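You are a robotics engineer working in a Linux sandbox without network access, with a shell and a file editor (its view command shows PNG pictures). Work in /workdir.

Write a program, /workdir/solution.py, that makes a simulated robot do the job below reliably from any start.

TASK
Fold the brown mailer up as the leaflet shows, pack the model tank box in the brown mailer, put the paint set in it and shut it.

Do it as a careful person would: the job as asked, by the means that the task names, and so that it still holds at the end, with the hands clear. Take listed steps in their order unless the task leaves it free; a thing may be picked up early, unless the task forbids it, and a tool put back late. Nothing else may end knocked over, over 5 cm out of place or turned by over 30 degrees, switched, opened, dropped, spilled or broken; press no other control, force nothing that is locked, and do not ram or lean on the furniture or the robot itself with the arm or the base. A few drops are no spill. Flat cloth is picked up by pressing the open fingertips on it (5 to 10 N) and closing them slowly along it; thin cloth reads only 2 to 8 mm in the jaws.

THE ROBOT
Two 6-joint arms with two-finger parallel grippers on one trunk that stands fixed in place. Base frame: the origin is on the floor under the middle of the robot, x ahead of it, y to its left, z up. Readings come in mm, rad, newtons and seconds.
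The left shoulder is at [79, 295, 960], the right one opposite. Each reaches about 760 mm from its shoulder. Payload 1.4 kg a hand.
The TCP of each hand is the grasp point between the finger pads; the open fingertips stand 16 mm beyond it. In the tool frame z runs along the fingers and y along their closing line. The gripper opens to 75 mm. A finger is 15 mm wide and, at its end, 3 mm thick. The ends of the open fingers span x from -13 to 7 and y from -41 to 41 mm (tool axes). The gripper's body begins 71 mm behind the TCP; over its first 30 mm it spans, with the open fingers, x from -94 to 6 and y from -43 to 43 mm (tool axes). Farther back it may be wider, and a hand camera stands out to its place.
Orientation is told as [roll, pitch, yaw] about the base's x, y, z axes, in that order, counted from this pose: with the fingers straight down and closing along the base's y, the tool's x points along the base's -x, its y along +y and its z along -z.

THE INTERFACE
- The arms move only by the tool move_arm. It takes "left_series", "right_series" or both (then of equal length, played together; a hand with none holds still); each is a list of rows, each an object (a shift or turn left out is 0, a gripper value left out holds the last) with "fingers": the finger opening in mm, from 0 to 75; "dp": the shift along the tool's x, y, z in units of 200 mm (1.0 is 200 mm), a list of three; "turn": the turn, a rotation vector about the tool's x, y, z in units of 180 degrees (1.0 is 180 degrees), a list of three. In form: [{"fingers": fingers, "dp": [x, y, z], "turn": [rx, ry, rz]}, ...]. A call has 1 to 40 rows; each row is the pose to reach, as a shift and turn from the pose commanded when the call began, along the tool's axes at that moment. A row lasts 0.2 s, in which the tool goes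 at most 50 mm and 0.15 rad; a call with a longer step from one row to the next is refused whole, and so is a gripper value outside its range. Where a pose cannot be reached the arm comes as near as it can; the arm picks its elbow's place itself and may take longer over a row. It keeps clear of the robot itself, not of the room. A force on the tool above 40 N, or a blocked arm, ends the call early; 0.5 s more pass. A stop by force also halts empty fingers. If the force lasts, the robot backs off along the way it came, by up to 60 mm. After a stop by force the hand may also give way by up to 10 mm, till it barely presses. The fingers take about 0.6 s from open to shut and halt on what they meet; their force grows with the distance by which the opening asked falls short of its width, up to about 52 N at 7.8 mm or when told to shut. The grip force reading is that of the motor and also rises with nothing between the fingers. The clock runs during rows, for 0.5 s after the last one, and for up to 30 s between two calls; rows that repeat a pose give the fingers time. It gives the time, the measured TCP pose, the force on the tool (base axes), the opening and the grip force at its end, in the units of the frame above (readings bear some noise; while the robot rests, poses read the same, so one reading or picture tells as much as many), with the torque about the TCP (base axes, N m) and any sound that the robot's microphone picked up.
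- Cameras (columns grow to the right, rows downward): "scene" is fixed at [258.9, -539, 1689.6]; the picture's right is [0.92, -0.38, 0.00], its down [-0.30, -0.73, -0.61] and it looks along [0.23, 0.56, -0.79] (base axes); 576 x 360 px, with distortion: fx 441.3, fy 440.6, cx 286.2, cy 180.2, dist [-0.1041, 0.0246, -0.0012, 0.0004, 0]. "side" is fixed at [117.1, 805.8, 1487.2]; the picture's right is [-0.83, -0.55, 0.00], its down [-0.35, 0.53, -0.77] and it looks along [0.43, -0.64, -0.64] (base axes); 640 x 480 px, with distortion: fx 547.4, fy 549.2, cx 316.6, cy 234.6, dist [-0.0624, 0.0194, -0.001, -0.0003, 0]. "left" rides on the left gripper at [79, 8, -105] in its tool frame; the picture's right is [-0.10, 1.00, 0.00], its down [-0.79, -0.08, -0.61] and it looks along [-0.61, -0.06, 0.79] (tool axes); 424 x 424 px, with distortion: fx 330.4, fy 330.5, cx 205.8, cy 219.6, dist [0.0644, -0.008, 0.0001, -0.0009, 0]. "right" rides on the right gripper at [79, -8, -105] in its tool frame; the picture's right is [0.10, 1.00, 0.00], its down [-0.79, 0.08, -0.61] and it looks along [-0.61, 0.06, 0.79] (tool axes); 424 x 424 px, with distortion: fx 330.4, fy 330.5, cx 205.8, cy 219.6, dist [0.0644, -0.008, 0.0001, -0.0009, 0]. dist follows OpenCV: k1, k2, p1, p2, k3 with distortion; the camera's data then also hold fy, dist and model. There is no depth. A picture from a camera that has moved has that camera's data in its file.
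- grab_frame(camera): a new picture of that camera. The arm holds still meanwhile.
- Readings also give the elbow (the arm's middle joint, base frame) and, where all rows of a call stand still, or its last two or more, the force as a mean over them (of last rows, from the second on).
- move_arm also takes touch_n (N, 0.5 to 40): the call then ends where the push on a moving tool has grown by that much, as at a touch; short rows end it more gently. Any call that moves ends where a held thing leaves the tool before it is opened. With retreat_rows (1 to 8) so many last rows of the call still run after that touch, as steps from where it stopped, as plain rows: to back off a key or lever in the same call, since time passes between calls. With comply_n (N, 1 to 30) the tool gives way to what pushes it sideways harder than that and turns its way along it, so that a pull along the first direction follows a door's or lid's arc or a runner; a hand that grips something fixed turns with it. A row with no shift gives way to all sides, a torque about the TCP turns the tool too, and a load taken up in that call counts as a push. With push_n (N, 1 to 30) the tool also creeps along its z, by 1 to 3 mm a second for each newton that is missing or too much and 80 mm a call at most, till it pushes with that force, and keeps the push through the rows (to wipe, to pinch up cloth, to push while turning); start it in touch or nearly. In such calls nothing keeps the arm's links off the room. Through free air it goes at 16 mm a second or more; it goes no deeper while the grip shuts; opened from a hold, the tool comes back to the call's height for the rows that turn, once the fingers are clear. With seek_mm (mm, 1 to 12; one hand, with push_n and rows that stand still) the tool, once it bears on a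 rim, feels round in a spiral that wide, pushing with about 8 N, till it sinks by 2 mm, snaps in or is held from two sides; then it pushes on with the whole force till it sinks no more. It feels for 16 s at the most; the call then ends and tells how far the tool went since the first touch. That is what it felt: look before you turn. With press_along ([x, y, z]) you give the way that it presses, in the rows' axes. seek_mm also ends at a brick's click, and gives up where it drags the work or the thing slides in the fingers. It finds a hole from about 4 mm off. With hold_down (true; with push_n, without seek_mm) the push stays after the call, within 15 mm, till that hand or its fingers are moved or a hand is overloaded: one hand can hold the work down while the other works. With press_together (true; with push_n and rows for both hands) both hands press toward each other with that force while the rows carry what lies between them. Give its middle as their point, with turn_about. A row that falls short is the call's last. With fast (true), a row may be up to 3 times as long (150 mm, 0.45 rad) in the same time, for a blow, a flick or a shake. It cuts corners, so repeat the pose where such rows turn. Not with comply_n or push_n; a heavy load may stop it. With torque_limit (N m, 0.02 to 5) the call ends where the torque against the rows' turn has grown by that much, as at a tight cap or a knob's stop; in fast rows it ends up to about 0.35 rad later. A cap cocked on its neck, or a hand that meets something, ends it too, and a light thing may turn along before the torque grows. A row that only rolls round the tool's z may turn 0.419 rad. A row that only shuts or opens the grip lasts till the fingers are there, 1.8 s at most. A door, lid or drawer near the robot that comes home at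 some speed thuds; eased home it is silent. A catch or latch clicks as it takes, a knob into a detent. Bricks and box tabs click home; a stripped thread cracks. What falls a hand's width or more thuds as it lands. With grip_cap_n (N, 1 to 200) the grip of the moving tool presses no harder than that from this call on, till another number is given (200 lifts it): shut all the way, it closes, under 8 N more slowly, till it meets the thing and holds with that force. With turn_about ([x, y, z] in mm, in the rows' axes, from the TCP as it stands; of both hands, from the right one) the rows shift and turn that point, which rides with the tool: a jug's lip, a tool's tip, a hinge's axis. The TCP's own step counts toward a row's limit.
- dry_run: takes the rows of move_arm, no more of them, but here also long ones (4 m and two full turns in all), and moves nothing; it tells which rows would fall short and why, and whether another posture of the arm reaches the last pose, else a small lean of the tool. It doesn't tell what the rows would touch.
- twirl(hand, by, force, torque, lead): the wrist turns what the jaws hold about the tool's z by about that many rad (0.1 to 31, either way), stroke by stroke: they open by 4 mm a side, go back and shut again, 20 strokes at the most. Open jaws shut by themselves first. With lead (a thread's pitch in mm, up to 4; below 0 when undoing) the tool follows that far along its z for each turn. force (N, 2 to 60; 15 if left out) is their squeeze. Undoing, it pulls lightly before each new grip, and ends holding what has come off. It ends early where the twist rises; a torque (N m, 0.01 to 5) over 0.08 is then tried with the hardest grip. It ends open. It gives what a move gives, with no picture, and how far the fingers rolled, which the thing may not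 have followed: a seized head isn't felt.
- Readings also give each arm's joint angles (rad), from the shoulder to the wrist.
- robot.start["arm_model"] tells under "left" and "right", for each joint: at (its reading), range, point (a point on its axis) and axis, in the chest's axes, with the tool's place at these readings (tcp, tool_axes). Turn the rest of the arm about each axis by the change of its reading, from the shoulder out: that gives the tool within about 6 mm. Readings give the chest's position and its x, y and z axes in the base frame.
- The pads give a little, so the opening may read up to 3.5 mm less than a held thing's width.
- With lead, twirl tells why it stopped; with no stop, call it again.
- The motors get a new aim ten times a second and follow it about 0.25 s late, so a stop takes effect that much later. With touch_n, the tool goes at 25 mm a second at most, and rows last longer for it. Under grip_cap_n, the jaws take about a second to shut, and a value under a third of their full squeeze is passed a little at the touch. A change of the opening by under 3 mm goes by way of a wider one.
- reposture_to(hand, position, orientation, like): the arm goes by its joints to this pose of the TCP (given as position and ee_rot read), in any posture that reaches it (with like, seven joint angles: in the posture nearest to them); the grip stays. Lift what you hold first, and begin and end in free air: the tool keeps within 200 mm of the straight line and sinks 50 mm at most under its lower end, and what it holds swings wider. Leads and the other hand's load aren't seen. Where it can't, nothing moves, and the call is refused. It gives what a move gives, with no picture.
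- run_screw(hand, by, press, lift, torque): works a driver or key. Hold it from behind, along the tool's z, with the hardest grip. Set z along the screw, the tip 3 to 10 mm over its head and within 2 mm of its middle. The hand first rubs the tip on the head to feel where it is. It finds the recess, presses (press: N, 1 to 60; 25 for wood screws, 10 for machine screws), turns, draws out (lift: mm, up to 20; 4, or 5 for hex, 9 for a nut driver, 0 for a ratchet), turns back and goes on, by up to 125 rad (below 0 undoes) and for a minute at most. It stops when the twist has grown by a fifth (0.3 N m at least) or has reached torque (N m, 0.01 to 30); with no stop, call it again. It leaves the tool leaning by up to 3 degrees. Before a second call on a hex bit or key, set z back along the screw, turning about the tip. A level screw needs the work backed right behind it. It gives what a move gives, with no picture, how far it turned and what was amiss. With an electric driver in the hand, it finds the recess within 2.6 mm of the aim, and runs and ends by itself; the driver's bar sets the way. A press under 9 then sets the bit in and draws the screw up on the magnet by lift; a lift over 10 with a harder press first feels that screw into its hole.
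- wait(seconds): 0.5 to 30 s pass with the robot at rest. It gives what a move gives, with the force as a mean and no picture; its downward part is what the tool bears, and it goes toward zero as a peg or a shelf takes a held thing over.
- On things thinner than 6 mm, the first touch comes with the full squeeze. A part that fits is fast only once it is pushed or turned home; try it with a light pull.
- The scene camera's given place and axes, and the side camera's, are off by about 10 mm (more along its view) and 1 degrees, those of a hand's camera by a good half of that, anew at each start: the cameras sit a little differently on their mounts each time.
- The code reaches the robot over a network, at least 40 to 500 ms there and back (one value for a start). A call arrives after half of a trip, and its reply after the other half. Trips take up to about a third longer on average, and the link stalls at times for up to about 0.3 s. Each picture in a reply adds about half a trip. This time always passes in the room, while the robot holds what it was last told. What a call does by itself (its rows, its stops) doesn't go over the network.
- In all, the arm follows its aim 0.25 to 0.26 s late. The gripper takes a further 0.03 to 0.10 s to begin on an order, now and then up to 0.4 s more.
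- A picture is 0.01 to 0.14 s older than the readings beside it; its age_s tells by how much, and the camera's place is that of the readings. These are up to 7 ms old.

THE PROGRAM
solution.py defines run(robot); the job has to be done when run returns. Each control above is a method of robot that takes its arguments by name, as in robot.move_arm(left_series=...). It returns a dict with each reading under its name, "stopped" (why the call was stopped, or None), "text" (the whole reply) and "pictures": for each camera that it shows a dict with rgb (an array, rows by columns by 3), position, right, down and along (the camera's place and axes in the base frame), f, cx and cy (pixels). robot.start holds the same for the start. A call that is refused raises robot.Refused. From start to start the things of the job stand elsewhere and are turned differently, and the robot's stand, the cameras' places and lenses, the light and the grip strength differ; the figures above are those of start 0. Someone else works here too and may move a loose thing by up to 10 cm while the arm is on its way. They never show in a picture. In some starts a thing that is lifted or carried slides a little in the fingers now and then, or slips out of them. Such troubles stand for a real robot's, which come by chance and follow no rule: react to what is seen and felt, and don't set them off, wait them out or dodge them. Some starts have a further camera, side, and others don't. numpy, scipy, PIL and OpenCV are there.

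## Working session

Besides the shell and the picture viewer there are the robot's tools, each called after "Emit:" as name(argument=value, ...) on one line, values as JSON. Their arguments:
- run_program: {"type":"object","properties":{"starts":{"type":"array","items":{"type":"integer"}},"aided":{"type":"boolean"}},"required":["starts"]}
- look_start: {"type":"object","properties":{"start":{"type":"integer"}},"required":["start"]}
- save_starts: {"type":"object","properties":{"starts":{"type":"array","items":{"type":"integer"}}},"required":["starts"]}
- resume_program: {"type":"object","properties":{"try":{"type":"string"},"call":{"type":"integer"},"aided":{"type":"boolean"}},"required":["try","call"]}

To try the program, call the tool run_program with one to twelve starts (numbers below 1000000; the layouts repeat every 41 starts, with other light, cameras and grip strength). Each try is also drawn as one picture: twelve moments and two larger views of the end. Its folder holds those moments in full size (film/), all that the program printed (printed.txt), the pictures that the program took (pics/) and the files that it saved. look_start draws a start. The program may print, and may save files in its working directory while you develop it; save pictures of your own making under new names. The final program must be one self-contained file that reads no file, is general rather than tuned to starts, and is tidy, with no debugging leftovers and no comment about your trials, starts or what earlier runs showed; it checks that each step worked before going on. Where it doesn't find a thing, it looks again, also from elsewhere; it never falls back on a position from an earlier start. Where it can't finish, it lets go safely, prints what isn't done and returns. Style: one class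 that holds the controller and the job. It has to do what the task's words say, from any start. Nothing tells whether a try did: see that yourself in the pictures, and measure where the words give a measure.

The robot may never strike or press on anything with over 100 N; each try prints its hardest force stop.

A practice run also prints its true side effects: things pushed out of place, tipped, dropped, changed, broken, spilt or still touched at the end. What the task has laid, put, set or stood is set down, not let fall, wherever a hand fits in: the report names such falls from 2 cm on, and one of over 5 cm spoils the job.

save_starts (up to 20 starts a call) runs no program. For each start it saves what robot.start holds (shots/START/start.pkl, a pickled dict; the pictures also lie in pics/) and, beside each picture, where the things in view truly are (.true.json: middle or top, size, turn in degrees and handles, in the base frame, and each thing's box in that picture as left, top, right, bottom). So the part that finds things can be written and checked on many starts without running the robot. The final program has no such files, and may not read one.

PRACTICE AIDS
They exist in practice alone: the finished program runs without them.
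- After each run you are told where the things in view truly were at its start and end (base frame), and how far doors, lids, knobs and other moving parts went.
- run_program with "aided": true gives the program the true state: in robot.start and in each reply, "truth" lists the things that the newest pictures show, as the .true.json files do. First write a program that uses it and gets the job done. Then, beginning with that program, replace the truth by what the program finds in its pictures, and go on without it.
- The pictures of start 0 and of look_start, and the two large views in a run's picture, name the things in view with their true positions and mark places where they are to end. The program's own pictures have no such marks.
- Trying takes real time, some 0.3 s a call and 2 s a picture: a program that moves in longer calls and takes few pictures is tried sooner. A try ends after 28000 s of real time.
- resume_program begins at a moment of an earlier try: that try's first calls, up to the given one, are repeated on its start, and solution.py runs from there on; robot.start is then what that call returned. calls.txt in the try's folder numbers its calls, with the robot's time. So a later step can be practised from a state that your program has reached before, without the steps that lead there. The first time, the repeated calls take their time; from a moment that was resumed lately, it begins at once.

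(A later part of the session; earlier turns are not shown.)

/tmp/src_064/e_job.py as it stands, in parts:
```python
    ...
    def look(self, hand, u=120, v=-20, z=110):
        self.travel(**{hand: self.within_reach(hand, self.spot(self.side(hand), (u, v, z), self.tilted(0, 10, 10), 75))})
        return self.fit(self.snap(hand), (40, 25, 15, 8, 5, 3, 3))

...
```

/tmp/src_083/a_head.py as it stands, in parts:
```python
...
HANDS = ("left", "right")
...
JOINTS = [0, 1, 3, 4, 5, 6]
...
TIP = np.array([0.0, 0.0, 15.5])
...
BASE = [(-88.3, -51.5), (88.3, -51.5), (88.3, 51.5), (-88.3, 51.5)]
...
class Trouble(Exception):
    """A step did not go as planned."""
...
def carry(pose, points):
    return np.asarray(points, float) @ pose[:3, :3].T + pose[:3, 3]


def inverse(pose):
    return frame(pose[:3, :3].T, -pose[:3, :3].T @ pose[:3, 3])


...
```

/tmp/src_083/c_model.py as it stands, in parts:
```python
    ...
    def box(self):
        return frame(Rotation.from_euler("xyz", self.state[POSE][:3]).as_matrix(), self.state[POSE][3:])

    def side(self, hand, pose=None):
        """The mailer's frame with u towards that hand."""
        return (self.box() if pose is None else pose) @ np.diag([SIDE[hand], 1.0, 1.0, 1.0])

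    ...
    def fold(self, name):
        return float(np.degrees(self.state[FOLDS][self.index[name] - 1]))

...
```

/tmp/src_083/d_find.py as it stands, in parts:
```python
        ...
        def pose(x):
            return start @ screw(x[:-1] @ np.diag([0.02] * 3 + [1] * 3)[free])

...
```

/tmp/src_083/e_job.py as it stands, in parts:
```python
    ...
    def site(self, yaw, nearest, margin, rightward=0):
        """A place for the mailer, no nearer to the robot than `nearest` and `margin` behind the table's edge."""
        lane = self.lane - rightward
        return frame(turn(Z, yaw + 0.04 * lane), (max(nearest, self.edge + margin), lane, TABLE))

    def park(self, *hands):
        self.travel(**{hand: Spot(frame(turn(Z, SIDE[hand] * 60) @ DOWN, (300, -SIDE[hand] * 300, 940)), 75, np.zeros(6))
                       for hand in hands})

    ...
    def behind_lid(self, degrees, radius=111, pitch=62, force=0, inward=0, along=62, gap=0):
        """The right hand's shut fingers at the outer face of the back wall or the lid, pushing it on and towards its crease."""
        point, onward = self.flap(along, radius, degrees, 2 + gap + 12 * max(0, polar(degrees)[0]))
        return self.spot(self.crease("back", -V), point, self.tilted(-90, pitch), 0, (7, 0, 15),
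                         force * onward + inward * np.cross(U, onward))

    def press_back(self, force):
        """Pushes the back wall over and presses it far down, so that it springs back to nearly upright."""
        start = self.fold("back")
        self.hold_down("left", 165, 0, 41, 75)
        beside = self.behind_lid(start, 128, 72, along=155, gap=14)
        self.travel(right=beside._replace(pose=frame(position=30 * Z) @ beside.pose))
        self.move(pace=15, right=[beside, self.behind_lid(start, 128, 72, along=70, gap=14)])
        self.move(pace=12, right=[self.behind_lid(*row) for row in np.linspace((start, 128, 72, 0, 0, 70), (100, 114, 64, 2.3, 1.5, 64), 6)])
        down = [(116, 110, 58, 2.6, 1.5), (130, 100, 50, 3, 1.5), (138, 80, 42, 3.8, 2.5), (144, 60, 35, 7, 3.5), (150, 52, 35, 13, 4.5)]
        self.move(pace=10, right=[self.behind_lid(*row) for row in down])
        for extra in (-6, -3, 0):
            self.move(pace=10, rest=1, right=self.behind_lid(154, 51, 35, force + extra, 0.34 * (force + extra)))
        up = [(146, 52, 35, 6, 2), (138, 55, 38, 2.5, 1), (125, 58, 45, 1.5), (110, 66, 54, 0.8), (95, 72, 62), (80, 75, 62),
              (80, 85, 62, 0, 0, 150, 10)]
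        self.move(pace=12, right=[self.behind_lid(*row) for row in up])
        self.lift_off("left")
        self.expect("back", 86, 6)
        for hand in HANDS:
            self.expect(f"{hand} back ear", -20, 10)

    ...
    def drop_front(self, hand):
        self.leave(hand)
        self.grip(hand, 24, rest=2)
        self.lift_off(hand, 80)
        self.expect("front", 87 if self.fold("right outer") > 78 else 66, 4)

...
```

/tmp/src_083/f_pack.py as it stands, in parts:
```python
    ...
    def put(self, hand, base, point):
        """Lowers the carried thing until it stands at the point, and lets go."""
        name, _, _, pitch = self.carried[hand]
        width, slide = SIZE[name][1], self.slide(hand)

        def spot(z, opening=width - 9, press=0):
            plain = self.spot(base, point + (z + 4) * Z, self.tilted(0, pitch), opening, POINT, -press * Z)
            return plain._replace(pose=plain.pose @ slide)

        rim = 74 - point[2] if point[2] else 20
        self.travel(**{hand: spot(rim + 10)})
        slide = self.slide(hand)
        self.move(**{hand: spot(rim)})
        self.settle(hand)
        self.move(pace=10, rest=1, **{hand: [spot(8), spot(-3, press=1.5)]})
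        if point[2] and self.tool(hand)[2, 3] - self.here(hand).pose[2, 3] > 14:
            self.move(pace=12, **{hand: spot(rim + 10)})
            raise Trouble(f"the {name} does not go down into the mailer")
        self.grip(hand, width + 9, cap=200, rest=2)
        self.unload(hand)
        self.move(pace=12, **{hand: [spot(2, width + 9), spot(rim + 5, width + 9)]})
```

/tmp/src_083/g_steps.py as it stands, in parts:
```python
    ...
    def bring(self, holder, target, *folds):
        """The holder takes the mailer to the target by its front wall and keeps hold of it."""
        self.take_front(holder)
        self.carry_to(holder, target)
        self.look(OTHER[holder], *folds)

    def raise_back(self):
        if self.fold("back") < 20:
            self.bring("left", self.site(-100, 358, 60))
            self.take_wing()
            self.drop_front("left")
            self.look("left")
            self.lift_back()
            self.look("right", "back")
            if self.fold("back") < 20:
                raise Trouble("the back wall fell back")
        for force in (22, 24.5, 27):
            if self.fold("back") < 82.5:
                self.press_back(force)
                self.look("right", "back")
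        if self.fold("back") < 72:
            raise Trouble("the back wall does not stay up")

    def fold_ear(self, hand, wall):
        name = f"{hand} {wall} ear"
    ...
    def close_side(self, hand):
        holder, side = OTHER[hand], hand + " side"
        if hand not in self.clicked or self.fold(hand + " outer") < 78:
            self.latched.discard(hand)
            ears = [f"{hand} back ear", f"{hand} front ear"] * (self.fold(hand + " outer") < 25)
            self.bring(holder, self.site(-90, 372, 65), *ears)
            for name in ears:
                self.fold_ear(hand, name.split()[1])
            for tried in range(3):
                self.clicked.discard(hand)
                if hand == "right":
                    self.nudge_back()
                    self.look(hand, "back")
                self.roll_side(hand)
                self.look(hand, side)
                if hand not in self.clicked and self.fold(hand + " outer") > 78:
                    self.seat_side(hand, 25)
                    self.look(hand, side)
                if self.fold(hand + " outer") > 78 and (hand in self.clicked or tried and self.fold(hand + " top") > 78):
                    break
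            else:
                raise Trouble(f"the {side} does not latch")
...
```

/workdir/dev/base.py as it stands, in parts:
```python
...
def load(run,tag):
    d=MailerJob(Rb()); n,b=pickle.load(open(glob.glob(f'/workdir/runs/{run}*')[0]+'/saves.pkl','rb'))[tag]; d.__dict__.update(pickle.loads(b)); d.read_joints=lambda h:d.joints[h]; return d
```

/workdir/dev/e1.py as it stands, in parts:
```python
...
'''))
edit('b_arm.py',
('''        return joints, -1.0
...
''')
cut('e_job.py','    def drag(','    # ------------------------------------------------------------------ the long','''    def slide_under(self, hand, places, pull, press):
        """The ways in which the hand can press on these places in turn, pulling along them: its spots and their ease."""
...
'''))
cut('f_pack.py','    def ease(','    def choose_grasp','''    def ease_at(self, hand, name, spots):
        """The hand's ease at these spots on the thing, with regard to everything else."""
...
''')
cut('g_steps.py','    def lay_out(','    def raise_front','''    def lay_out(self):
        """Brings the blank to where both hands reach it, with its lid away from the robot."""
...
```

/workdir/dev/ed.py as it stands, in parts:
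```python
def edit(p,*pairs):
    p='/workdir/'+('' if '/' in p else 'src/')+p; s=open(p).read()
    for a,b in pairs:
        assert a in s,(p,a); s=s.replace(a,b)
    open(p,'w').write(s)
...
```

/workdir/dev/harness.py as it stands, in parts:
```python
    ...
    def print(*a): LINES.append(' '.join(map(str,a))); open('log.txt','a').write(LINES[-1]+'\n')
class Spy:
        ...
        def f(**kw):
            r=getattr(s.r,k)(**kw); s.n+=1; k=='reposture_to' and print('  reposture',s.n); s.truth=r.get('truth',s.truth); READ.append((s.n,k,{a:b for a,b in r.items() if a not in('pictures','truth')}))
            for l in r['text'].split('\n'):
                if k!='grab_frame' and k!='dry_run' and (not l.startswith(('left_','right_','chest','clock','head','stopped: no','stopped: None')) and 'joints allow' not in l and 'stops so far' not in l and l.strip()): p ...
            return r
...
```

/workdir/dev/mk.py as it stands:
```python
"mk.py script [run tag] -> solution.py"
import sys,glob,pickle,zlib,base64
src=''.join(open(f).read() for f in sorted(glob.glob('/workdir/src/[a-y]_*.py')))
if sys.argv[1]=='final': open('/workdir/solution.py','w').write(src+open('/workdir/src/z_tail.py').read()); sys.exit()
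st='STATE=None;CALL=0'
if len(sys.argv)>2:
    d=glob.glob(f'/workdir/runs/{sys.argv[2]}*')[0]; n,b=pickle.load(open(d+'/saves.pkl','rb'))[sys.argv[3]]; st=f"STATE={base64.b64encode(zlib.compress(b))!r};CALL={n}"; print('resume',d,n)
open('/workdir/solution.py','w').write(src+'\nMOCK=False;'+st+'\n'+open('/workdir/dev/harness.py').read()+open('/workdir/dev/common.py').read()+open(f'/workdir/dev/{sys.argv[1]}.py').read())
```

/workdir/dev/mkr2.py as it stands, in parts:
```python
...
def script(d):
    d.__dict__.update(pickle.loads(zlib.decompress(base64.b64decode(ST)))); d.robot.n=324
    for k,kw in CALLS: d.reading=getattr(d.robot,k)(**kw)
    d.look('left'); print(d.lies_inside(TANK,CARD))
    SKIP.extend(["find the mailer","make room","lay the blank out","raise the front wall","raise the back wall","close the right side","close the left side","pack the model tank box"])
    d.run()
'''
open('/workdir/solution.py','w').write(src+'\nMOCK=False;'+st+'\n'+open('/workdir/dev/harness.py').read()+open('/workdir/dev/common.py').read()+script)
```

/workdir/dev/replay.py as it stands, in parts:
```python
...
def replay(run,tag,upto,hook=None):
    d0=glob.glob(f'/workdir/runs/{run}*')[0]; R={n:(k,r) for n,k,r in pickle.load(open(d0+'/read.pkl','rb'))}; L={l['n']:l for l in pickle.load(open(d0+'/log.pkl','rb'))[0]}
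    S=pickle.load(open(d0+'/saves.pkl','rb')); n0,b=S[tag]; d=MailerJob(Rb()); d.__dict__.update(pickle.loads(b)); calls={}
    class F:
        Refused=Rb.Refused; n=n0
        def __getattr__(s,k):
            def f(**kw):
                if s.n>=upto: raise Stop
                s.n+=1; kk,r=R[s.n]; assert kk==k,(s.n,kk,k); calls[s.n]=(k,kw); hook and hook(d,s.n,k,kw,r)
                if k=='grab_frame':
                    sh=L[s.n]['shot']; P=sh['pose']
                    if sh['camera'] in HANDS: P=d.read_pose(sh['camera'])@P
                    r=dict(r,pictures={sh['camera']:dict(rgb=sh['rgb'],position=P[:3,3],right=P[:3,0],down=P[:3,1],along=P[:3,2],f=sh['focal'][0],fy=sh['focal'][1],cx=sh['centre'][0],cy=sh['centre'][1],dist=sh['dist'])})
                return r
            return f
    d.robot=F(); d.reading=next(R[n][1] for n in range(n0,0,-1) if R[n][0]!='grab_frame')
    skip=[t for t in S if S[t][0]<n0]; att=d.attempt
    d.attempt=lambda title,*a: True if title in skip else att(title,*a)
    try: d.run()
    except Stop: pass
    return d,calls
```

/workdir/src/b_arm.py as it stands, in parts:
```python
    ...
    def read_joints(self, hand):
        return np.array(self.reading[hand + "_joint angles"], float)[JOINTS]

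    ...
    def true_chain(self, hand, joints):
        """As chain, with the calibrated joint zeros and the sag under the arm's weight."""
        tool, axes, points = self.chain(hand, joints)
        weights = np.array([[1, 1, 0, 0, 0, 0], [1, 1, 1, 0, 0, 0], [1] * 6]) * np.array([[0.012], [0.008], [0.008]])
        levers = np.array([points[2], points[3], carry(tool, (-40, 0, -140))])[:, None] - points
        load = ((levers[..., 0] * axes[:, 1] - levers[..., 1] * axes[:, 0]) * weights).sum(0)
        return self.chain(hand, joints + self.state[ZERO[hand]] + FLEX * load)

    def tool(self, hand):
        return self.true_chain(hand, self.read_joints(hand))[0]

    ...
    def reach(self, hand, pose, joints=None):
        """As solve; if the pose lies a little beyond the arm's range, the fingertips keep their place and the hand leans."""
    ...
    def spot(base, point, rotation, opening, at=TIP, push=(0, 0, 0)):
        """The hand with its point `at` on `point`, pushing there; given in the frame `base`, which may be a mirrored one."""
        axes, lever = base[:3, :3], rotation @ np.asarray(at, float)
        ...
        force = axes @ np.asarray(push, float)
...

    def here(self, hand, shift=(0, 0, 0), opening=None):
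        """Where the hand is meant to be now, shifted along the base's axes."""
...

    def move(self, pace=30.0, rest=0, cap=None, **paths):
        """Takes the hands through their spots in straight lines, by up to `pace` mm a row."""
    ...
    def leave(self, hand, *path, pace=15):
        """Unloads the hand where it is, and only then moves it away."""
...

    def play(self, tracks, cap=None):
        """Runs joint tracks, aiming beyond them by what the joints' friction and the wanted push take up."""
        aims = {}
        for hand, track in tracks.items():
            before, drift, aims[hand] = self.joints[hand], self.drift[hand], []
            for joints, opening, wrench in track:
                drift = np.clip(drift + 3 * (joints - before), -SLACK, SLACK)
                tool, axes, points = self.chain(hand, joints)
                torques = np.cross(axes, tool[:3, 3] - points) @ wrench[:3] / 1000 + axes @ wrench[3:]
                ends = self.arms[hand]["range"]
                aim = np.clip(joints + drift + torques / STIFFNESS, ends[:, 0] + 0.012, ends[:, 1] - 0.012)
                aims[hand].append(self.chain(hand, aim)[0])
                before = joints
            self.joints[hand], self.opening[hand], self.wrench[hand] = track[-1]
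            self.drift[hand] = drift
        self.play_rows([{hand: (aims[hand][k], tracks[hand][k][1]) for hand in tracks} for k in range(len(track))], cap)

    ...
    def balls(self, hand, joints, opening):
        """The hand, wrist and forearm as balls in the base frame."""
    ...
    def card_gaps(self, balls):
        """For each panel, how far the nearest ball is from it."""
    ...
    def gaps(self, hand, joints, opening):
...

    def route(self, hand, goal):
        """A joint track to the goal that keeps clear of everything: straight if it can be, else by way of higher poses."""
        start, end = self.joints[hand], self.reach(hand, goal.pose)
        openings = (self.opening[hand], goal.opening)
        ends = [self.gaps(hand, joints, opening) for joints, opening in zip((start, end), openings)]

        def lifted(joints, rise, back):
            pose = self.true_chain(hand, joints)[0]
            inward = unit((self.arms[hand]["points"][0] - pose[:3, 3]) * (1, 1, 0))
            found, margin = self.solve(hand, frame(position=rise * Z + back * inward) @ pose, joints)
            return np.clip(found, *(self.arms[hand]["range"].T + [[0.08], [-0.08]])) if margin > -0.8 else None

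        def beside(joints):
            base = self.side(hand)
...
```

```bash
cd /workdir && cat > /tmp/r3.py <<'E'
import sys; sys.path.insert(0,'/workdir/dev'); from replay import *
import traceback
def hook(d,n,k,kw,r):
    if n<149 or k=='grab_frame': return
    c=[f for f in traceback.extract_stack() if f.filename=='src' and f.name not in('move','play','play_rows','send')][-1]
    B=inverse(d.box()); o=f"{n} {c.name}:{c.lineno} rows{len(kw.get('right_series',kw.get('left_series',[])))}"
    for h in HANDS:
        q=np.array(r[h+'_joint angles'])[JOINTS]; p=carry(B@d.true_chain(h,q)[0],TIP); w=carry(B@d.true_chain(h,d.joints[h])[0],TIP)
        o+=f" {h[0]}{p.round()} want{w.round()} F{(B[:3,:3]@r[h+'_contact_force']).round()}"
    print(o,np.degrees(q).round(),r['stopped'] and r['stopped'][:20])
replay('083_start230','raise the back wall',163,hook)
E
python /tmp/r3.py; grep -h "TXT.*stopped" runs/083_*/log.txt runs/078_*/log.txt | cut -c1-90
```

```text
149 travel:473 rows11 l[-161.   -1.   25.] want[-161.   -0.   28.] F[0. 1. 0.] r[120. -18. 108.] want[121. -18. 110.] F[-0. -0.  1.] [ 50.  22. 102.  40.  92. -41.] None
150 land:268 rows5 l[-162.    0.    8.] want[-161.   -0.    2.] F[-0. -1.  6.] r[120. -18. 108.] want[121. -18. 110.] F[-0.  1. -0.] [ 50.  22. 102.  40.  92. -41.] None
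151 land:271 rows6 l[-163.   -1.    7.] want[-161.   -0.    8.] F[-0.  2.  8.] r[120. -18. 108.] want[121. -18. 110.] F[1. 0. 0.] [ 50.  22. 102.  40.  92. -41.] None
152 travel:473 rows26 l[-163.   -1.    7.] want[-161.   -0.    8.] F[-0.  1.  9.] r[154. 179.  82.] want[155. 179.  82.] F[0. 1. 2.] [ 4. 58. 82.  8. 20. 26.] None
153 press_back:1074 rows8 l[-163.   -1.    7.] want[-161.   -0.    8.] F[-1.  2.  9.] r[ 68. 181.  51.] want[ 70. 179.  52.] F[ 0. -0. -0.] [ 13.  66.  77. -12.  26.  43.] None
154 press_back:1075 rows17 l[-163.   -3.    7.] want[-161.   -0.    8.] F[-1.  1.  9.] r[ 68.  38. 102.] want[ 64.  41. 114.] F[-1.  7. -2.] [ 22.  35. 118. -17.  38.  45.] None
155 press_back:1077 rows14 l[-159.   -6.   10.] want[-161.   -0.    8.] F[-1. -0. -0.] r[85. -5.  4.] want[62. 14. 29.] F[-0.  0.  0.] [ 32.  40. 109.  11.  65.  37.] stopped in row 14 (r
156 press_back:1077 rows2 l[-160.   -5.    9.] want[-161.   -0.    8.] F[ 0. -0.  1.] r[88. -7. -0.] want[62. 14. 29.] F[ 3. -2. 13.] [ 32.  41. 109.  13.  66.  37.] None
157 press_back:1079 rows2 l[-161.   -5.    9.] want[-161.   -0.    8.] F[1. 0. 1.] r[89. -7. -1.] want[62. 14. 25.] F[ 3.  2. 16.] [ 32.  41. 109.  13.  65.  37.] None
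158 press_back:1079 rows2 l[-161.   -5.    9.] want[-161.   -0.    8.] F[-0. -1.  0.] r[ 90. -10.  -2.] want[62. 14. 25.] F[ 3.  2. 22.] [ 32.  41. 109.  13.  65.  36.] None
159 press_back:1079 rows2 l[-161.   -5.    9.] want[-161.   -0.    8.] F[-0.  0.  1.] r[ 91. -13.  -3.] want[62. 14. 25.] F[ 3.  2. 25.] [ 32.  41. 109.  13.  65.  36.] None
160 press_back:1082 rows20 l[-161.   -5.    9.] want[-161.   -0.    8.] F[ 1. -1.  0.] r[151.  86.  80.] want[150.  87.  83.] F[-1. -0. -2.] [  9.  39. 109.   3.  32.  23.] None
161 leave:278 rows5 l[-155.    8.   58.] want[-161.    0.   38.] F[-1.  1. -2.] r[151.  86.  80.] want[150.  87.  83.] F[-0. -1. -1.] [  9.  39. 109.   3.  32.  23.] None
162 travel:473 rows37 l[-156.    8.   58.] want[-161.    0.   38.] F[-1.  1. -1.] r[123. -22. 105.] want[120. -20. 110.] F[ 1. -1. -1.] [ 50.  22. 102.  41.  92. -41.] None
163 anchor:340 rows0 l[-156.    8.   58.] want[-161.    0.   38.] F[ 1.  1. -1.] r[122. -21. 104.] want[120. -20. 110.] F[-3.  1. -0.] [ 50.  22. 103.  41.  92. -41.] None
  TXT 268 stopped in row 2 (left hand): the force on the tool passed its limit at 40 N (th
  TXT 449 stopped in row 10 (right hand): the held thing left the tool; the commanded pose
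  TXT 63 stopped in row 5 (right hand): the force on the tool passed its limit at 40 N (th
  TXT 67 stopped in row 3 (left hand): the force on the tool passed its limit at 40 N (the
  TXT 477 stopped in row 10 (right hand): the held thing left the tool; the commanded pose
  TXT 78 stopped in row 5 (left hand): the force on the tool passed its limit at 40 N (the
  TXT 155 stopped in row 14 (right hand): the force on the tool passed its limit at 40 N (
  TXT 469 stopped in row 10 (right hand): the held thing left the tool; the commanded pose
  TXT 470 stopped in row 1 (right hand): the held thing left the tool; the commanded pose 
  TXT 500 stopped in row 10 (right hand): the held thing left the tool; the commanded pose
  TXT 57 stopped in row 2 (right hand): the force on the tool passed its limit at 40 N (th
  TXT 278 stopped in row 2 (left hand): the force on the tool passed its limit at 40 N (th
  TXT 70 stopped in row 4 (left hand): the force on the tool passed its limit at 40 N (the
  TXT 60 stopped in row 5 (left hand): the arm was blocked (hand on something outside); th
  TXT 61 stopped in row 6 (left hand): the arm was blocked (hand on something outside); th
  TXT 72 stopped in row 4 (right hand): the force on the tool passed its limit at 40 N (th
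  TXT 548 stopped in row 10 (right hand): the held thing left the tool; the commanded pose
  TXT 207 stopped in row 7 (right hand): the force on the tool passed its limit at 40 N (t
```

```bash
cd /workdir && cat > /tmp/r4.py <<'E'
import sys; sys.path.insert(0,'/workdir/dev'); from replay import *
import traceback
for run in sorted(glob.glob('/workdir/runs/083_*'))[int(sys.argv[1])::2]:
    out=[]
    def hook(d,n,k,kw,r):
        if k=='grab_frame': return
        c=[f for f in traceback.extract_stack() if f.filename=='src' and f.name not in('move','play','play_rows','send')][-1]
        if c.name=='press_back' and c.lineno in(1075,1077,1079):
            B=inverse(d.box()); h='right'; q=np.array(r[h+'_joint angles'])[JOINTS]
            out.append(str((carry(B@d.true_chain(h,q)[0],TIP)-carry(B@d.true_chain(h,d.joints[h])[0],TIP)).round().astype(int)))
    S=pickle.load(open(run+'/saves.pkl','rb'))
    try: replay(run[14:],'raise the back wall',S.get('close the right side',(160,))[0],hook)
    except Exception as e: out.append(repr(e))
    print(run[-3:],' '.join(out))
E
python /tmp/r4.py 0 > /tmp/o0 & python /tmp/r4.py 1 > /tmp/o1; wait; cat /tmp/o0 /tmp/o1; grep -n "close the left side" -A28 runs/083_start233/log.txt | cut -c1-200
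```

```text
205 [ 2 -3 -6] [-2 -5 10] [ -1 -10   8] [ -1 -12   4] [  1 -15  -1]
216 [ 2 -5 -8] [ -4 -10   8] [ -3 -14   6] [ -3 -17   3] [ -2 -21  -4]
225 [ 3 -3 -7] [-2 -7  8] [ -1 -10   6] [  1 -14   1] [  2 -17  -3]
229 [ 1 -5 -8] [-5 -9 10] [ -4 -13   8] [ -3 -16   3] [ -2 -19  -1]
232 [ 3 -3 -6] [ 5 -9  7] [  6 -13   5] [  6 -15   1] [  7 -17  -2]
234 [ 2 -4 -6] [ -3 -10   8] [ -3 -14   6] [ -3 -16   3] [ -2 -18   0]
211 [ 2 -4 -6] [ 1 -5  8] [ 1 -7  7] [  3 -11   3] [  4 -14  -2]
222 [ 2 -4 -6] [-6 -9  8] [ -6 -13   7] [ -6 -16   4] [ -5 -18   2]
227 [ 1 -3 -6] [-3 -6  9] [ -2 -10   7] [ -1 -12   4] [  0 -15   0]
230 [  4  -2 -12] [ 23 -19 -24] [ 27 -21 -29] [ 27 -21 -26] [ 28 -23 -27] [ 29 -26 -28]
233 [ 3 -7 -8] [ -1 -11   6] [  1 -17   4] [  1 -20  -1] [  1 -24  -6]
235 [ 2 -4 -8] [-4 -6  8] [ -3 -10   6] [ -3 -13   3] [ -2 -15  -1]
40:== close the left side 244
41-[256 t530] close_side l q78 e(-1,-5,-2) lfe=0 lbe=-17/-20
42-[264 t558] fold_ear l q78 e(0,-5,-2) lbe=54
43:Could not close the left side yet: the left hand finds no clear way
44-  in close_side:1716 fold_ear:1705 look:1256 travel:465 route:460 l(131,20,39) m(-0,2,1) F(-1,-0,-2) g0.1/43 r(30,-56,27) m(2,-2,-2) F(1,1,4) g2.1/56
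45-[271 t572]   truth front=90 lbe=90 rfe=89 rbe=89 ro=90 rt=88 ri=91 x=388 y=94 yaw=-85
46-[282 t596] script l q84 e(-2,-7,-2) lfe=-1 lbe=87/90 lo=-0 lt=-0 li=-0
47:Could not close the left side yet: the right hand missed the front wall
48-  in close_side:1714 bring:1673 take_front:1669 hold_front:1111 check_grip:934 l(221,-64,177) m(-1,-0,2) F(-0,1,-2) g75.2/0 r(9,-34,65) m(-24,17,36) F(2,-2,10) g0.0/38
49-[291 t611]   truth front=83 back=86 lbe=90 rfe=89 rbe=89 ro=90 rt=87 ri=92 rw=2 x=410 y=122 yaw=-85
50-  TXT 295 right hand out of reach, approached as far as the arm can: row 1 (row 1: the arm can't take that pose from this posture; short by 0.0 mm and 0.14 rad)
51-  reposture 300
52-[302 t628] script l q41 e(-7,-6,-2) front=91/83 back=79/86 lfe=3/-1 lbe=79/90 lo=82/-0 lt=73/1 li=91/0
53-[315 t650] close_side l q54 e(-1,-7,-1) lbe=83/90 lo=86/0
54-[328 t680] close_side l q62 lfe=91/-1 lo=-1 lt=-0 li=-0
55-[347 t720] close_side l q63 e(-0,-5,-2) lfe=91/-1 lo=-1 lt=0 li=0
56-[366 t759] close_side l q64 e(-1,-4,-2) lfe=91/-1 lo=-1 lt=3 li=4/-0
57:Could not close the left side yet: the left side does not latch
58-  in close_side:1730 l(119,-19,110) m(-0,-0,0) F(-0,0,-1) g74.8/0 r(36,-54,28) m(1,0,-1) F(-2,1,5) g2.0/56
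59-[368 t759]   truth front=89 back=86 lbe=90 rfe=89 rbe=89 ro=90 rt=87 ri=92 x=393 y=102 yaw=-85
60-[378 t777] script l q84 e(-2,-6,-2) lfe=-1 lbe=86/90 lo=-1 lt=0/26 li=0
61-[393 t802] close_side l q76 e(-2,-5,-1) lfe=-1 lbe=87/90
62-[400 t819] fold_ear l q77 e(-1,-6,-2) lfe=87
63-  TXT 413 heard: click
64-[419 t859] close_side l q73 e(-0,-5,-1) lo=88 lt=85 li=97
65-[431 t879] close_side l q79 e(1,-5,-2) lo=88 lt=86/91 li=96/89
66-== pack the model tank box 431
67-[447 t906] pack l q73 e(5,-3,-1)
68-[449] find_thing l model r1.3 at [325. 474.] e[9. 2. 0.] -1 tilt0
69-[459] in hand [0.7 0.  1.6] -0.0 model r0.5 at [323. 475.] e[9. 2. 0.] -2 tilt0
70-[462] in hand [-0.5 -0.  -0.4] 2.0 model r2.6 at [387.  95.] e[ 3. -6. -3.] -2 tilt0
71-[470 t952] pack l q71 e(5,-4,-1)
72-== pack the paint set 472
73-[490 t988] pack r q64
74-[492] find_thing r paint r0.5 at [ 627. -130.] e[-12. -12.   0.] -1 tilt0
75-[501] in hand [ 3.2  0.  -4.3] 2.0 paint r1.6 at [ 626. -131.] e[ -3. -12.  -5.] -1 tilt1
76-[503] in hand [ 4.5  0.  -9.5] 8.0 paint r1.6 at [392.  95.] e[-1. -3. -4.] -1 tilt1
77-[511 t1028] pack r q67
78-== fold the left wing 513
79-[528 t1055] close_wing l q71 e(-1,-6,-2)
80-[530 t1058] close_wing l q68 e(4,-5,-2) lid=2/-1 lw=2
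81-[540 t1079] close_wing l q58 e(1,-6,-2) lid=-1 lw=89
82-[545 t1088] close_wing l q70 e(2,-6,-2)
83-== fold the right wing 545
84-[560 t1112] close_wing r q57
85-[562 t1115] close_wing r q59 lid=2/-1 lw=98/92 rw=3
```

```bash
cd /workdir && cat > /tmp/r5.py <<'E'
import sys; sys.path.insert(0,'/workdir/dev'); from replay import *
M=G['MailerJob']; R=M.route
def route(s,h,g):
    try: return R(s,h,g)
    except Trouble:
        j=s.joints[h]; B=inverse(s.side(h)); e=s.reach(h,g.pose)
        print('start',carry(B@s.here(h).pose,TIP),s.gaps(h,j,s.opening[h]),s.gaps(h,j,g.opening),'goal',carry(B@g.pose,TIP),s.gaps(h,e,g.opening),np.degrees(j),np.degrees(e))
        print({p.name:round(x) for p,x in zip(s.panels,s.card_gaps(s.balls(h,j,g.opening))) if x<25})
        for t in (.1,.2,.3,.5,.7): print(t,s.gaps(h,j+(e-j)*t,75),s.gaps(h,j+(e-j)*t,0))
        raise Stop
M.route=route
replay('083_start233','close the left side',275)
E
python /tmp/r5.py
```

```text
start [131.4  18.9  37.9] [ 33.5  30.8  40.9 134.9] [ 13.4   9.8  40.9 137.3] goal [120. -20. 110.] [102.2  37.2 106.   73.4] [ -2.   15.4 151.1 -18.1  48.7 -93.7] [ 22.2   4.1 124.7  37.1  86.4 -65.6]
{'left front ear': 10, 'left outer': 11, 'left top': 15, 'left inner': 19, 'left wing': 18}
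0.1 [ 15.3  10.6  50.7 131. ] [ 33.3  30.6  50.7 127.6]
0.2 [ 18.8  11.1  60.6 122.9] [ 34.8  32.1  60.6 119.6]
0.3 [ 23.9   9.9  70.7 114.2] [ 38.1  31.6  70.7 111.8]
0.5 [39.  10.1 85.4 97.4] [49.9 30.3 91.4 97.3]
0.7 [ 60.2  11.9 102.5  83.6] [ 68.6  37.4 110.2  83.6]
```

```bash
cd /workdir && cat > /tmp/e.py <<'E'
import sys; sys.path.insert(0,'/workdir/dev'); from ed import *
edit('b_arm.py',("""        openings = (self.opening[hand], goal.opening)
        ends = [self.gaps(hand, joints, opening) for joints, opening in zip((start, end), openings)]
""","""        ends = [np.minimum(self.gaps(hand, start, self.opening[hand]), self.gaps(hand, start, goal.opening) + 5),
                self.gaps(hand, end, goal.opening)]
"""))
edit('e_job.py',("""        self.move(pace=10, right=[self.behind_lid(*row) for row in down])
""","""        self.move(pace=10, right=[self.behind_lid(*row) for row in down])
        if self.tool("right")[2, 3] < self.here("right").pose[2, 3] - 10:
            self.leave("right", self.here("right", 110 * Z - 30 * self.box()[:3, 1]))
            raise Trouble("the right hand slipped off the back wall")
"""))
edit('f_pack.py',("""        self.move(pace=10, rest=1, **{hand: [spot(8), spot(-3, press=1.5)]})
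""","""        for z in np.linspace(rim, 0, int(rim / 18) + 2)[1:-1]:
            self.move(pace=8, rest=1, **{hand: spot(z)})
        self.move(pace=8, rest=1, **{hand: [spot(8), spot(-3, press=1.5)]})
"""))
edit('g_steps.py',("""        if self.fold("back") < 20:
            self.bring("left", self.site(-100, 358, 60))
""","""        site = self.site(-100, 358, 60)
        if self.fold("back") < 20:
            self.bring("left", site)
"""),("""            if self.fold("back") < 82.5:
                self.press_back(force)
""","""            if self.fold("back") < 82.5:
                if np.linalg.norm(carry(self.box(), BASE) - carry(site, BASE), axis=1).max() > 40:
                    self.park("right")
                    self.bring("left", site, "back")
                    self.drop_front("left")
                self.press_back(force)
"""),("""            ears = [f"{hand} back ear", f"{hand} front ear"] * (self.fold(hand + " outer") < 25)
            self.bring(holder, self.site(-90, 372, 65), *ears)
            for name in ears:
                self.fold_ear(hand, name.split()[1])
            for tried in range(3):
                self.clicked.discard(hand)
""","""            ears = [f"{hand} back ear", f"{hand} front ear"]
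            self.bring(holder, self.site(-90, 372, 65), *(ears if self.fold(hand + " outer") < 25 else [side]))
            for tried in range(3):
                if self.fold(hand + " outer") < 25:
                    if tried:
                        self.look(hand, *ears)
                    for wall in ("back", "front"):
                        self.fold_ear(hand, wall)
                self.clicked.discard(hand)
"""))
E
python /tmp/e.py && cat > /tmp/r6.py <<'E'
import sys; sys.path.insert(0,'/workdir/dev'); from base import *
for run in sorted(glob.glob('/workdir/runs/083_*')+glob.glob('/workdir/runs/078_*')):
    L=pickle.load(open(run+'/log.pkl','rb'))[0]; d=load(run[14:],'raise the back wall'); site=d.site(-100,358,60); o=[]
    for a,b in zip(L,L[1:]):
        if 'raise_back' in a['where']: d.state=b['state']; o.append(round(np.linalg.norm(carry(d.box(),BASE)-carry(site,BASE),axis=1).max()))
    print(run[-3:],o,end='; ')
E
python /tmp/r6.py; python dev/mk.py t1; timeout 200 sh dev/go.sh t1 2>&1 | tail -8 | cut -c1-200
```

```text
  File "solution.py", line 1994, in run
  File "solution.py", line 2000, in script
  File "solution.py", line 1884, in run
  File "solution.py", line 1975, in attempt
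  File "solution.py", line 1863, in attempt
  File "solution.py", line 1695, in raise_back
  File "solution.py", line 104, in carry
ValueError: matmul: Input operand 1 has a mismatch in its core dimension 0, with gufunc signature (n?,k),(k,m?)->(n?,m?) (size 3 i
Traceback (most recent call last):
  File "/tmp/r6.py", line 5, in <module>
    if 'raise_back' in a['where']: d.state=b['state']; o.append(round(np.linalg.norm(carry(d.box(),BASE)-carry(site,BASE),axis=1).max()))
                                                                                     ~~~~~^^^^^^^^^^^^^^
  File "src", line 104, in carry
ValueError: matmul: Input operand 1 has a mismatch in its core dimension 0, with gufunc signature (n?,k),(k,m?)->(n?,m?) (size 3 is different from 2)
```

```bash
cd /workdir && cat > /tmp/e.py <<'E'
import sys; sys.path.insert(0,'/workdir/dev'); from ed import *
edit('g_steps.py',("""                if np.linalg.norm(carry(self.box(), BASE) - carry(site, BASE), axis=1).max() > 40:
""","""                if self.distance_to(site) > 40:
"""),("""    def raise_back(self):
""","""    def distance_to(self, site):
        \"\"\"How far the base's farthest corner is from where it would be at the site.\"\"\"
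        return np.linalg.norm(BASE @ (self.box() - site)[:2, :2].T + (self.box() - site)[:2, 3], axis=1).max()

    def raise_back(self):
"""))
E
python /tmp/e.py; sed -i 's/np.linalg.norm(carry(d.box(),BASE)-carry(site,BASE),axis=1).max()/d.distance_to(site)/' /tmp/r6.py; python /tmp/r6.py & python dev/mk.py t1; timeout 200 sh dev/go.sh t1 2>&1 | tail -6 | cut -c1-200; wait
```

```text
164 [7, 8, 7, 31]; 169 [9, 10, 13, 31]; 177 [4, 4, 4, 23]; 178 [6, 8, 8, 22]; 182 [5, 6, 6, 31]; 185 [7, 8, 9, 31]; 187 [4, 5, 4, 31]; 190 [7, 11, 9, 31]; shut_lid:1543 l n2 J6:42 room15   fing  
shut_lid:1548 l n7 J6:43 room17 ARM30  fing li:5,lw:5 
shut_lid:1558 l n11 J6:42 room15 ARM32  fing  
let_go:1845 l n2 J6:42 room15   fing  
let_go:1846 l n3 J6:42 room14   fing  
The mailer is folded, packed and shut.
Traceback (most recent call last):
  File "/tmp/r6.py", line 3, in <module>
    L=pickle.load(open(run+'/log.pkl','rb'))[0]; d=load(run[14:],'raise the back wall'); site=d.site(-100,358,60); o=[]
                                                   ~~~~^^^^^^^^^^^^^^^^^^^^^^^^^^^^^^^^
  File "/workdir/dev/base.py", line 8, in load
    d=MailerJob(Rb()); n,b=pickle.load(open(glob.glob(f'/workdir/runs/{run}*')[0]+'/saves.pkl','rb'))[tag]; d.__dict__.update(pickle.loads(b)); d.read_joints=lambda h:d.joints[h]; return d
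                           ~~~~~~~~~~~~~~~~~~~~~~~~~~~~~~~~~~~~~~~~~~~~~~~~~~~~~~~~~~~~~~~~~~~~~~~~~~^^^^^
KeyError: 'raise the back wall'
```

```bash
cd /workdir && rm -rf /tmp/src_086 && cp -r src /tmp/src_086 && python dev/mk.py final && python -c "
import ast;ast.parse(open('solution.py').read());import solution" && tail -5 solution.py && grep -c "truth\|open(" solution.py; cp solution.py /tmp/final_086.py
```

```text
        print("The mailer is folded, packed and shut.")


def run(robot):
    MailerJob(robot).run()
0
```

Emit:
run_program(starts=[277,278,279,280,281,283,286,271,268,274,275,260])

```text
start 277: the program ran to its end; ended at 882 s after 482 calls; force stops 0; side effects: none; picture: runs/086_start277/film.png
truly, at the start (base frame, mm): brown mailer middle [452.0, 117.0, 751.0], turned -95.0 degrees; model tank box middle [474.0, 398.0, 760.0], turned 135.0 degrees; brown mailer inside top [456.0, 117.0, 753.0], turned -95.0 degrees; paint set middle [605.0, -96.0, 758.0], turned 8.0 degrees; brown mailer left front ear middle [380.0, 231.0, 751.0], turned to -0.0 degrees (shut 90.0, open 0.0); brown mailer left inner wall middle [467.0, 302.0, 751.0], turned to -0.0 degrees (shut 90.0, open 0.0); brown mailer left wall top middle [464.0, 270.0, 751.0], turned to -0.0 degrees (shut 90.0, open 0.0); brown mailer right inner wall middle [437.0, -68.0, 751.0], turned to -0.0 degrees (shut 90.0, open 0.0); brown mailer left outer wall middle [462.0, 236.0, 751.0], turned to -0.0 degrees (shut 90.0, open 0.0); brown mailer right wall top middle [440.0, -35.0, 751.0], turned to -0.0 degrees (shut 90.0, open 0.0)
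truly, at the end (base frame, mm): brown mailer middle [387.0, 11.0, 751.0], turned -95.0 degrees; model tank box middle [390.0, 15.0, 763.0], turned 84.0 degrees; brown mailer inside top [391.0, 11.0, 753.0], turned -95.0 degrees; paint set middle [387.0, 6.0, 782.0], turned 85.0 degrees; brown mailer left wall top middle [394.0, 96.0, 813.0], turned to 87.0 degrees (shut 90.0, open 0.0); brown mailer right wall top middle [379.0, -74.0, 813.0], turned to 85.9 degrees (shut 90.0, open 0.0); brown mailer left front ear middle [365.0, 99.0, 781.0], turned to 89.4 degrees (shut 90.0, open 0.0); brown mailer left outer wall middle [395.0, 99.0, 782.0], turned to 89.5 degrees (shut 90.0, open 0.0); brown mailer right outer wall middle [379.0, -77.0, 782.0], turned to 89.6 degrees (shut 90.0, open 0.0); brown mailer right front ear middle [350.0, -71.0, 781.0], turned to 89.4 degrees (shut 90.0, open 0.0); brown mailer left inner wall middle [394.0, 92.0, 783.0], turned to 92.3 degrees (shut 90.0, open 0.0); brown mailer left lid wing middle [394.0, 87.0, 789.0], turned to 92.2 degrees (shut 90.0, open 0.0); brown mailer right inner wall middle [379.0, -70.0, 783.0], turned to 93.4 degrees (shut 90.0, open 0.0); brown mailer right lid wing middle [381.0, -65.0, 789.0], turned to 91.7 degrees (shut 90.0, open 0.0); brown mailer right back ear middle [407.0, -76.0, 780.0], turned to 89.5 degrees (shut 90.0, open 0.0); brown mailer left back ear middle [422.0, 93.0, 780.0], turned to 89.5 degrees (shut 90.0, open 0.0)
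truly, parts that move: brown mailer left front ear turns from 90 (shut) to 0 (open) degrees: -0 at the start, -1.4 to 165.7 on the way, 89.4 at the end; brown mailer left inner wall turns from 90 (shut) to 0 (open) degrees: -0 at the start, -0 to 112.1 on the way, 92.3 at the end; brown mailer left wall top turns from 90 (shut) to 0 (open) degrees: -0 at the start, -0.4 to 96.4 on the way, 87 at the end; brown mailer right inner wall turns from 90 (shut) to 0 (open) degrees: -0 at the start, -0 to 108.6 on the way, 93.4 at the end; brown mailer left outer wall turns from 90 (shut) to 0 (open) degrees: -0 at the start, -0 to 90.3 on the way, 89.5 at the end; brown mailer right wall top turns from 90 (shut) to 0 (open) degrees: -0 at the start, -0 to 96.6 on the way, 85.9 at the end; brown mailer front wall turns from 90 (shut) to 0 (open) degrees: 0 at the start, 0 to 129.9 on the way, 89 at the end; brown mailer left back ear turns from 90 (shut) to 0 (open) degrees: 0 at the start, -36 to 172 on the way, 89.5 at the end
The mailer is folded, packed and shut.

start 278: the program ran to its end; ended at 935 s after 545 calls; force stops 0; side effects: none; picture: runs/086_start278/film.png
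truly, at the start (base frame, mm): brown mailer middle [367.0, -10.0, 751.0], turned -92.0 degrees; model tank box middle [440.0, 268.0, 760.0], turned -35.0 degrees; brown mailer inside top [371.0, -10.0, 753.0], turned -92.0 degrees; paint set middle [568.0, -231.0, 758.0], turned -57.0 degrees; brown mailer left inner wall middle [375.0, 176.0, 751.0], turned to -0.0 degrees (shut 90.0, open 0.0); brown mailer right inner wall middle [359.0, -196.0, 751.0], turned to -0.0 degrees (shut 90.0, open 0.0); brown mailer left wall top middle [373.0, 143.0, 751.0], turned to -0.0 degrees (shut 90.0, open 0.0); brown mailer right wall top middle [360.0, -163.0, 751.0], turned to -0.0 degrees (shut 90.0, open 0.0); brown mailer left front ear middle [291.0, 101.0, 751.0], turned to -0.0 degrees (shut 90.0, open 0.0); brown mailer left outer wall middle [372.0, 109.0, 751.0], turned to -0.0 degrees (shut 90.0, open 0.0); brown mailer right outer wall middle [361.0, -129.0, 751.0], turned to -0.0 degrees (shut 90.0, open 0.0); brown mailer right front ear middle [281.0, -114.0, 751.0], turned to -0.0 degrees (shut 90.0, open 0.0)
truly, at the end (base frame, mm): brown mailer middle [376.0, -28.0, 751.0], turned -98.0 degrees; model tank box middle [378.0, -23.0, 763.0], turned -99.0 degrees; brown mailer inside top [380.0, -29.0, 753.0], turned -98.0 degrees; paint set middle [377.0, -28.0, 782.0], turned 82.0 degrees; brown mailer right wall top middle [365.0, -113.0, 813.0], turned to 83.8 degrees (shut 90.0, open 0.0); brown mailer right front ear middle [335.0, -109.0, 781.0], turned to 89.4 degrees (shut 90.0, open 0.0); brown mailer right outer wall middle [364.0, -116.0, 782.0], turned to 89.6 degrees (shut 90.0, open 0.0); brown mailer right inner wall middle [365.0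, -109.0, 784.0], turned to 95.5 degrees (shut 90.0, open 0.0); brown mailer right lid wing middle [367.0, -104.0, 789.0], turned to 91.3 degrees (shut 90.0, open 0.0); brown mailer right back ear middle [393.0, -116.0, 780.0], turned to 89.5 degrees (shut 90.0, open 0.0); brown mailer left wall top middle [387.0, 56.0, 813.0], turned to 84.3 degrees (shut 90.0, open 0.0); brown mailer left front ear middle [358.0, 60.0, 781.0], turned to 89.4 degrees (shut 90.0, open 0.0); brown mailer left outer wall middle [388.0, 59.0, 782.0], turned to 89.6 degrees (shut 90.0, open 0.0); brown mailer left inner wall middle [387.0, 52.0, 784.0], turned to 95.0 degrees (shut 90.0, open 0.0); brown mailer left lid wing middle [387.0, 47.0, 789.0], turned to 91.6 degrees (shut 90.0, open 0.0); brown mailer left back ear middle [415.0, 52.0, 780.0], turned to 89.5 degrees (shut 90.0, open 0.0)
truly, parts that move: brown mailer left inner wall turns from 90 (shut) to 0 (open) degrees: -0 at the start, -0.1 to 112 on the way, 95 at the end; brown mailer right inner wall turns from 90 (shut) to 0 (open) degrees: -0 at the start, -0 to 112.6 on the way, 95.5 at the end; brown mailer left wall top turns from 90 (shut) to 0 (open) degrees: -0 at the start, -0.4 to 90.7 on the way, 84.3 at the end; brown mailer right wall top turns from 90 (shut) to 0 (open) degrees: -0 at the start, -0 to 86 on the way, 83.8 at the end; brown mailer left front ear turns from 90 (shut) to 0 (open) degrees: -0 at the start, -1.3 to 167.7 on the way, 89.4 at the end; brown mailer left outer wall turns from 90 (shut) to 0 (open) degrees: -0 at the start, -0 to 90.4 on the way, 89.6 at the end; brown mailer right outer wall turns from 90 (shut) to 0 (open) degrees: -0 at the start, -0 to 90.4 on the way, 89.6 at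 the end; brown mailer right front ear turns from 90 (shut) to 0 (open) degrees: -0 at the start, -0 to 168 on the way, 89.4 at the end
Could not pack the paint set yet: the paint set slipped out of the right hand
The mailer is folded, packed and shut.

start 279: the program ran to its end; ended at 982 s after 487 calls; force stops 0; side effects: none; picture: runs/086_start279/film.png
truly, at the start (base frame, mm): brown mailer middle [305.0, 57.0, 751.0], turned -99.0 degrees; model tank box middle [446.0, 275.0, 760.0], turned -77.0 degrees; brown mailer inside top [309.0, 56.0, 753.0], turned -99.0 degrees; paint set middle [481.0, -174.0, 758.0], turned -151.0 degrees; brown mailer left inner wall middle [335.0, 240.0, 751.0], turned to -0.0 degrees (shut 90.0, open 0.0); brown mailer right inner wall middle [276.0, -127.0, 751.0], turned to -0.0 degrees (shut 90.0, open 0.0); brown mailer left wall top middle [329.0, 208.0, 751.0], turned to -0.0 degrees (shut 90.0, open 0.0); brown mailer left front ear middle [243.0, 176.0, 751.0], turned to -0.0 degrees (shut 90.0, open 0.0); brown mailer right wall top middle [281.0, -94.0, 751.0], turned to -0.0 degrees (shut 90.0, open 0.0); brown mailer left outer wall middle [324.0, 174.0, 751.0], turned to -0.0 degrees (shut 90.0, open 0.0); mailer leaflet middle [628.0, 416.0, 883.0], turned -87.0 degrees; brown mailer right outer wall middle [287.0, -61.0, 751.0], turned to -0.0 degrees (shut 90.0, open 0.0); brown mailer right back ear middle [368.0, -62.0, 751.0], turned to 0.0 degrees (shut 90.0, open 0.0); brown mailer left back ear middle [402.0, 150.0, 751.0], turned to 0.0 degrees (shut 90.0, open 0.0)
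truly, at the end (base frame, mm): brown mailer middle [374.0, -30.0, 751.0], turned -97.0 degrees; model tank box middle [376.0, -31.0, 763.0], turned -98.0 degrees; brown mailer inside top [378.0, -30.0, 753.0], turned -97.0 degrees; paint set middle [377.0, -35.0, 782.0], turned -96.0 degrees; brown mailer right wall top middle [364.0, -114.0, 813.0], turned to 86.3 degrees (shut 90.0, open 0.0); brown mailer right front ear middle [335.0, -111.0, 781.0], turned to 89.4 degrees (shut 90.0, open 0.0); brown mailer right outer wall middle [364.0, -117.0, 782.0], turned to 89.6 degrees (shut 90.0, open 0.0); brown mailer right inner wall middle [364.0, -110.0, 783.0], turned to 93.0 degrees (shut 90.0, open 0.0); brown mailer right lid wing middle [365.0, -105.0, 790.0], turned to 92.7 degrees (shut 90.0, open 0.0); brown mailer right back ear middle [392.0, -117.0, 780.0], turned to 89.5 degrees (shut 90.0, open 0.0); brown mailer left wall top middle [384.0, 55.0, 812.0], turned to 91.0 degrees (shut 90.0, open 0.0); brown mailer left front ear middle [354.0, 58.0, 781.0], turned to 89.4 degrees (shut 90.0, open 0.0); brown mailer left outer wall middle [384.0, 58.0, 782.0], turned to 89.5 degrees (shut 90.0, open 0.0); brown mailer left inner wall middle [383.0, 51.0, 783.0], turned to 88.3 degrees (shut 90.0, open 0.0); brown mailer left lid wing middle [383.0, 46.0, 790.0], turned to 92.5 degrees (shut 90.0, open 0.0); brown mailer left back ear middle [412.0, 52.0, 780.0], turned to 89.5 degrees (shut 90.0, open 0.0)
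truly, parts that move: brown mailer left inner wall turns from 90 (shut) to 0 (open) degrees: -0 at the start, -0 to 111.4 on the way, 88.3 at the end; brown mailer right inner wall turns from 90 (shut) to 0 (open) degrees: -0 at the start, -0.1 to 111.6 on the way, 93 at the end; brown mailer left wall top turns from 90 (shut) to 0 (open) degrees: -0 at the start, -0.4 to 99.1 on the way, 91 at the end; brown mailer left front ear turns from 90 (shut) to 0 (open) degrees: -0 at the start, -1.2 to 165.1 on the way, 89.4 at the end; brown mailer right wall top turns from 90 (shut) to 0 (open) degrees: -0 at the start, -0 to 98.5 on the way, 86.3 at the end; brown mailer left outer wall turns from 90 (shut) to 0 (open) degrees: -0 at the start, -0 to 90.4 on the way, 89.5 at the end; brown mailer right outer wall turns from 90 (shut) to 0 (open) degrees: -0 at the start, -0 to 90.4 on the way, 89.6 at the end; brown mailer right back ear turns from 90 (shut) to 0 (open) degrees: 0 at the start, -42 to 172 on the way, 89.5 at the end
The mailer is folded, packed and shut.

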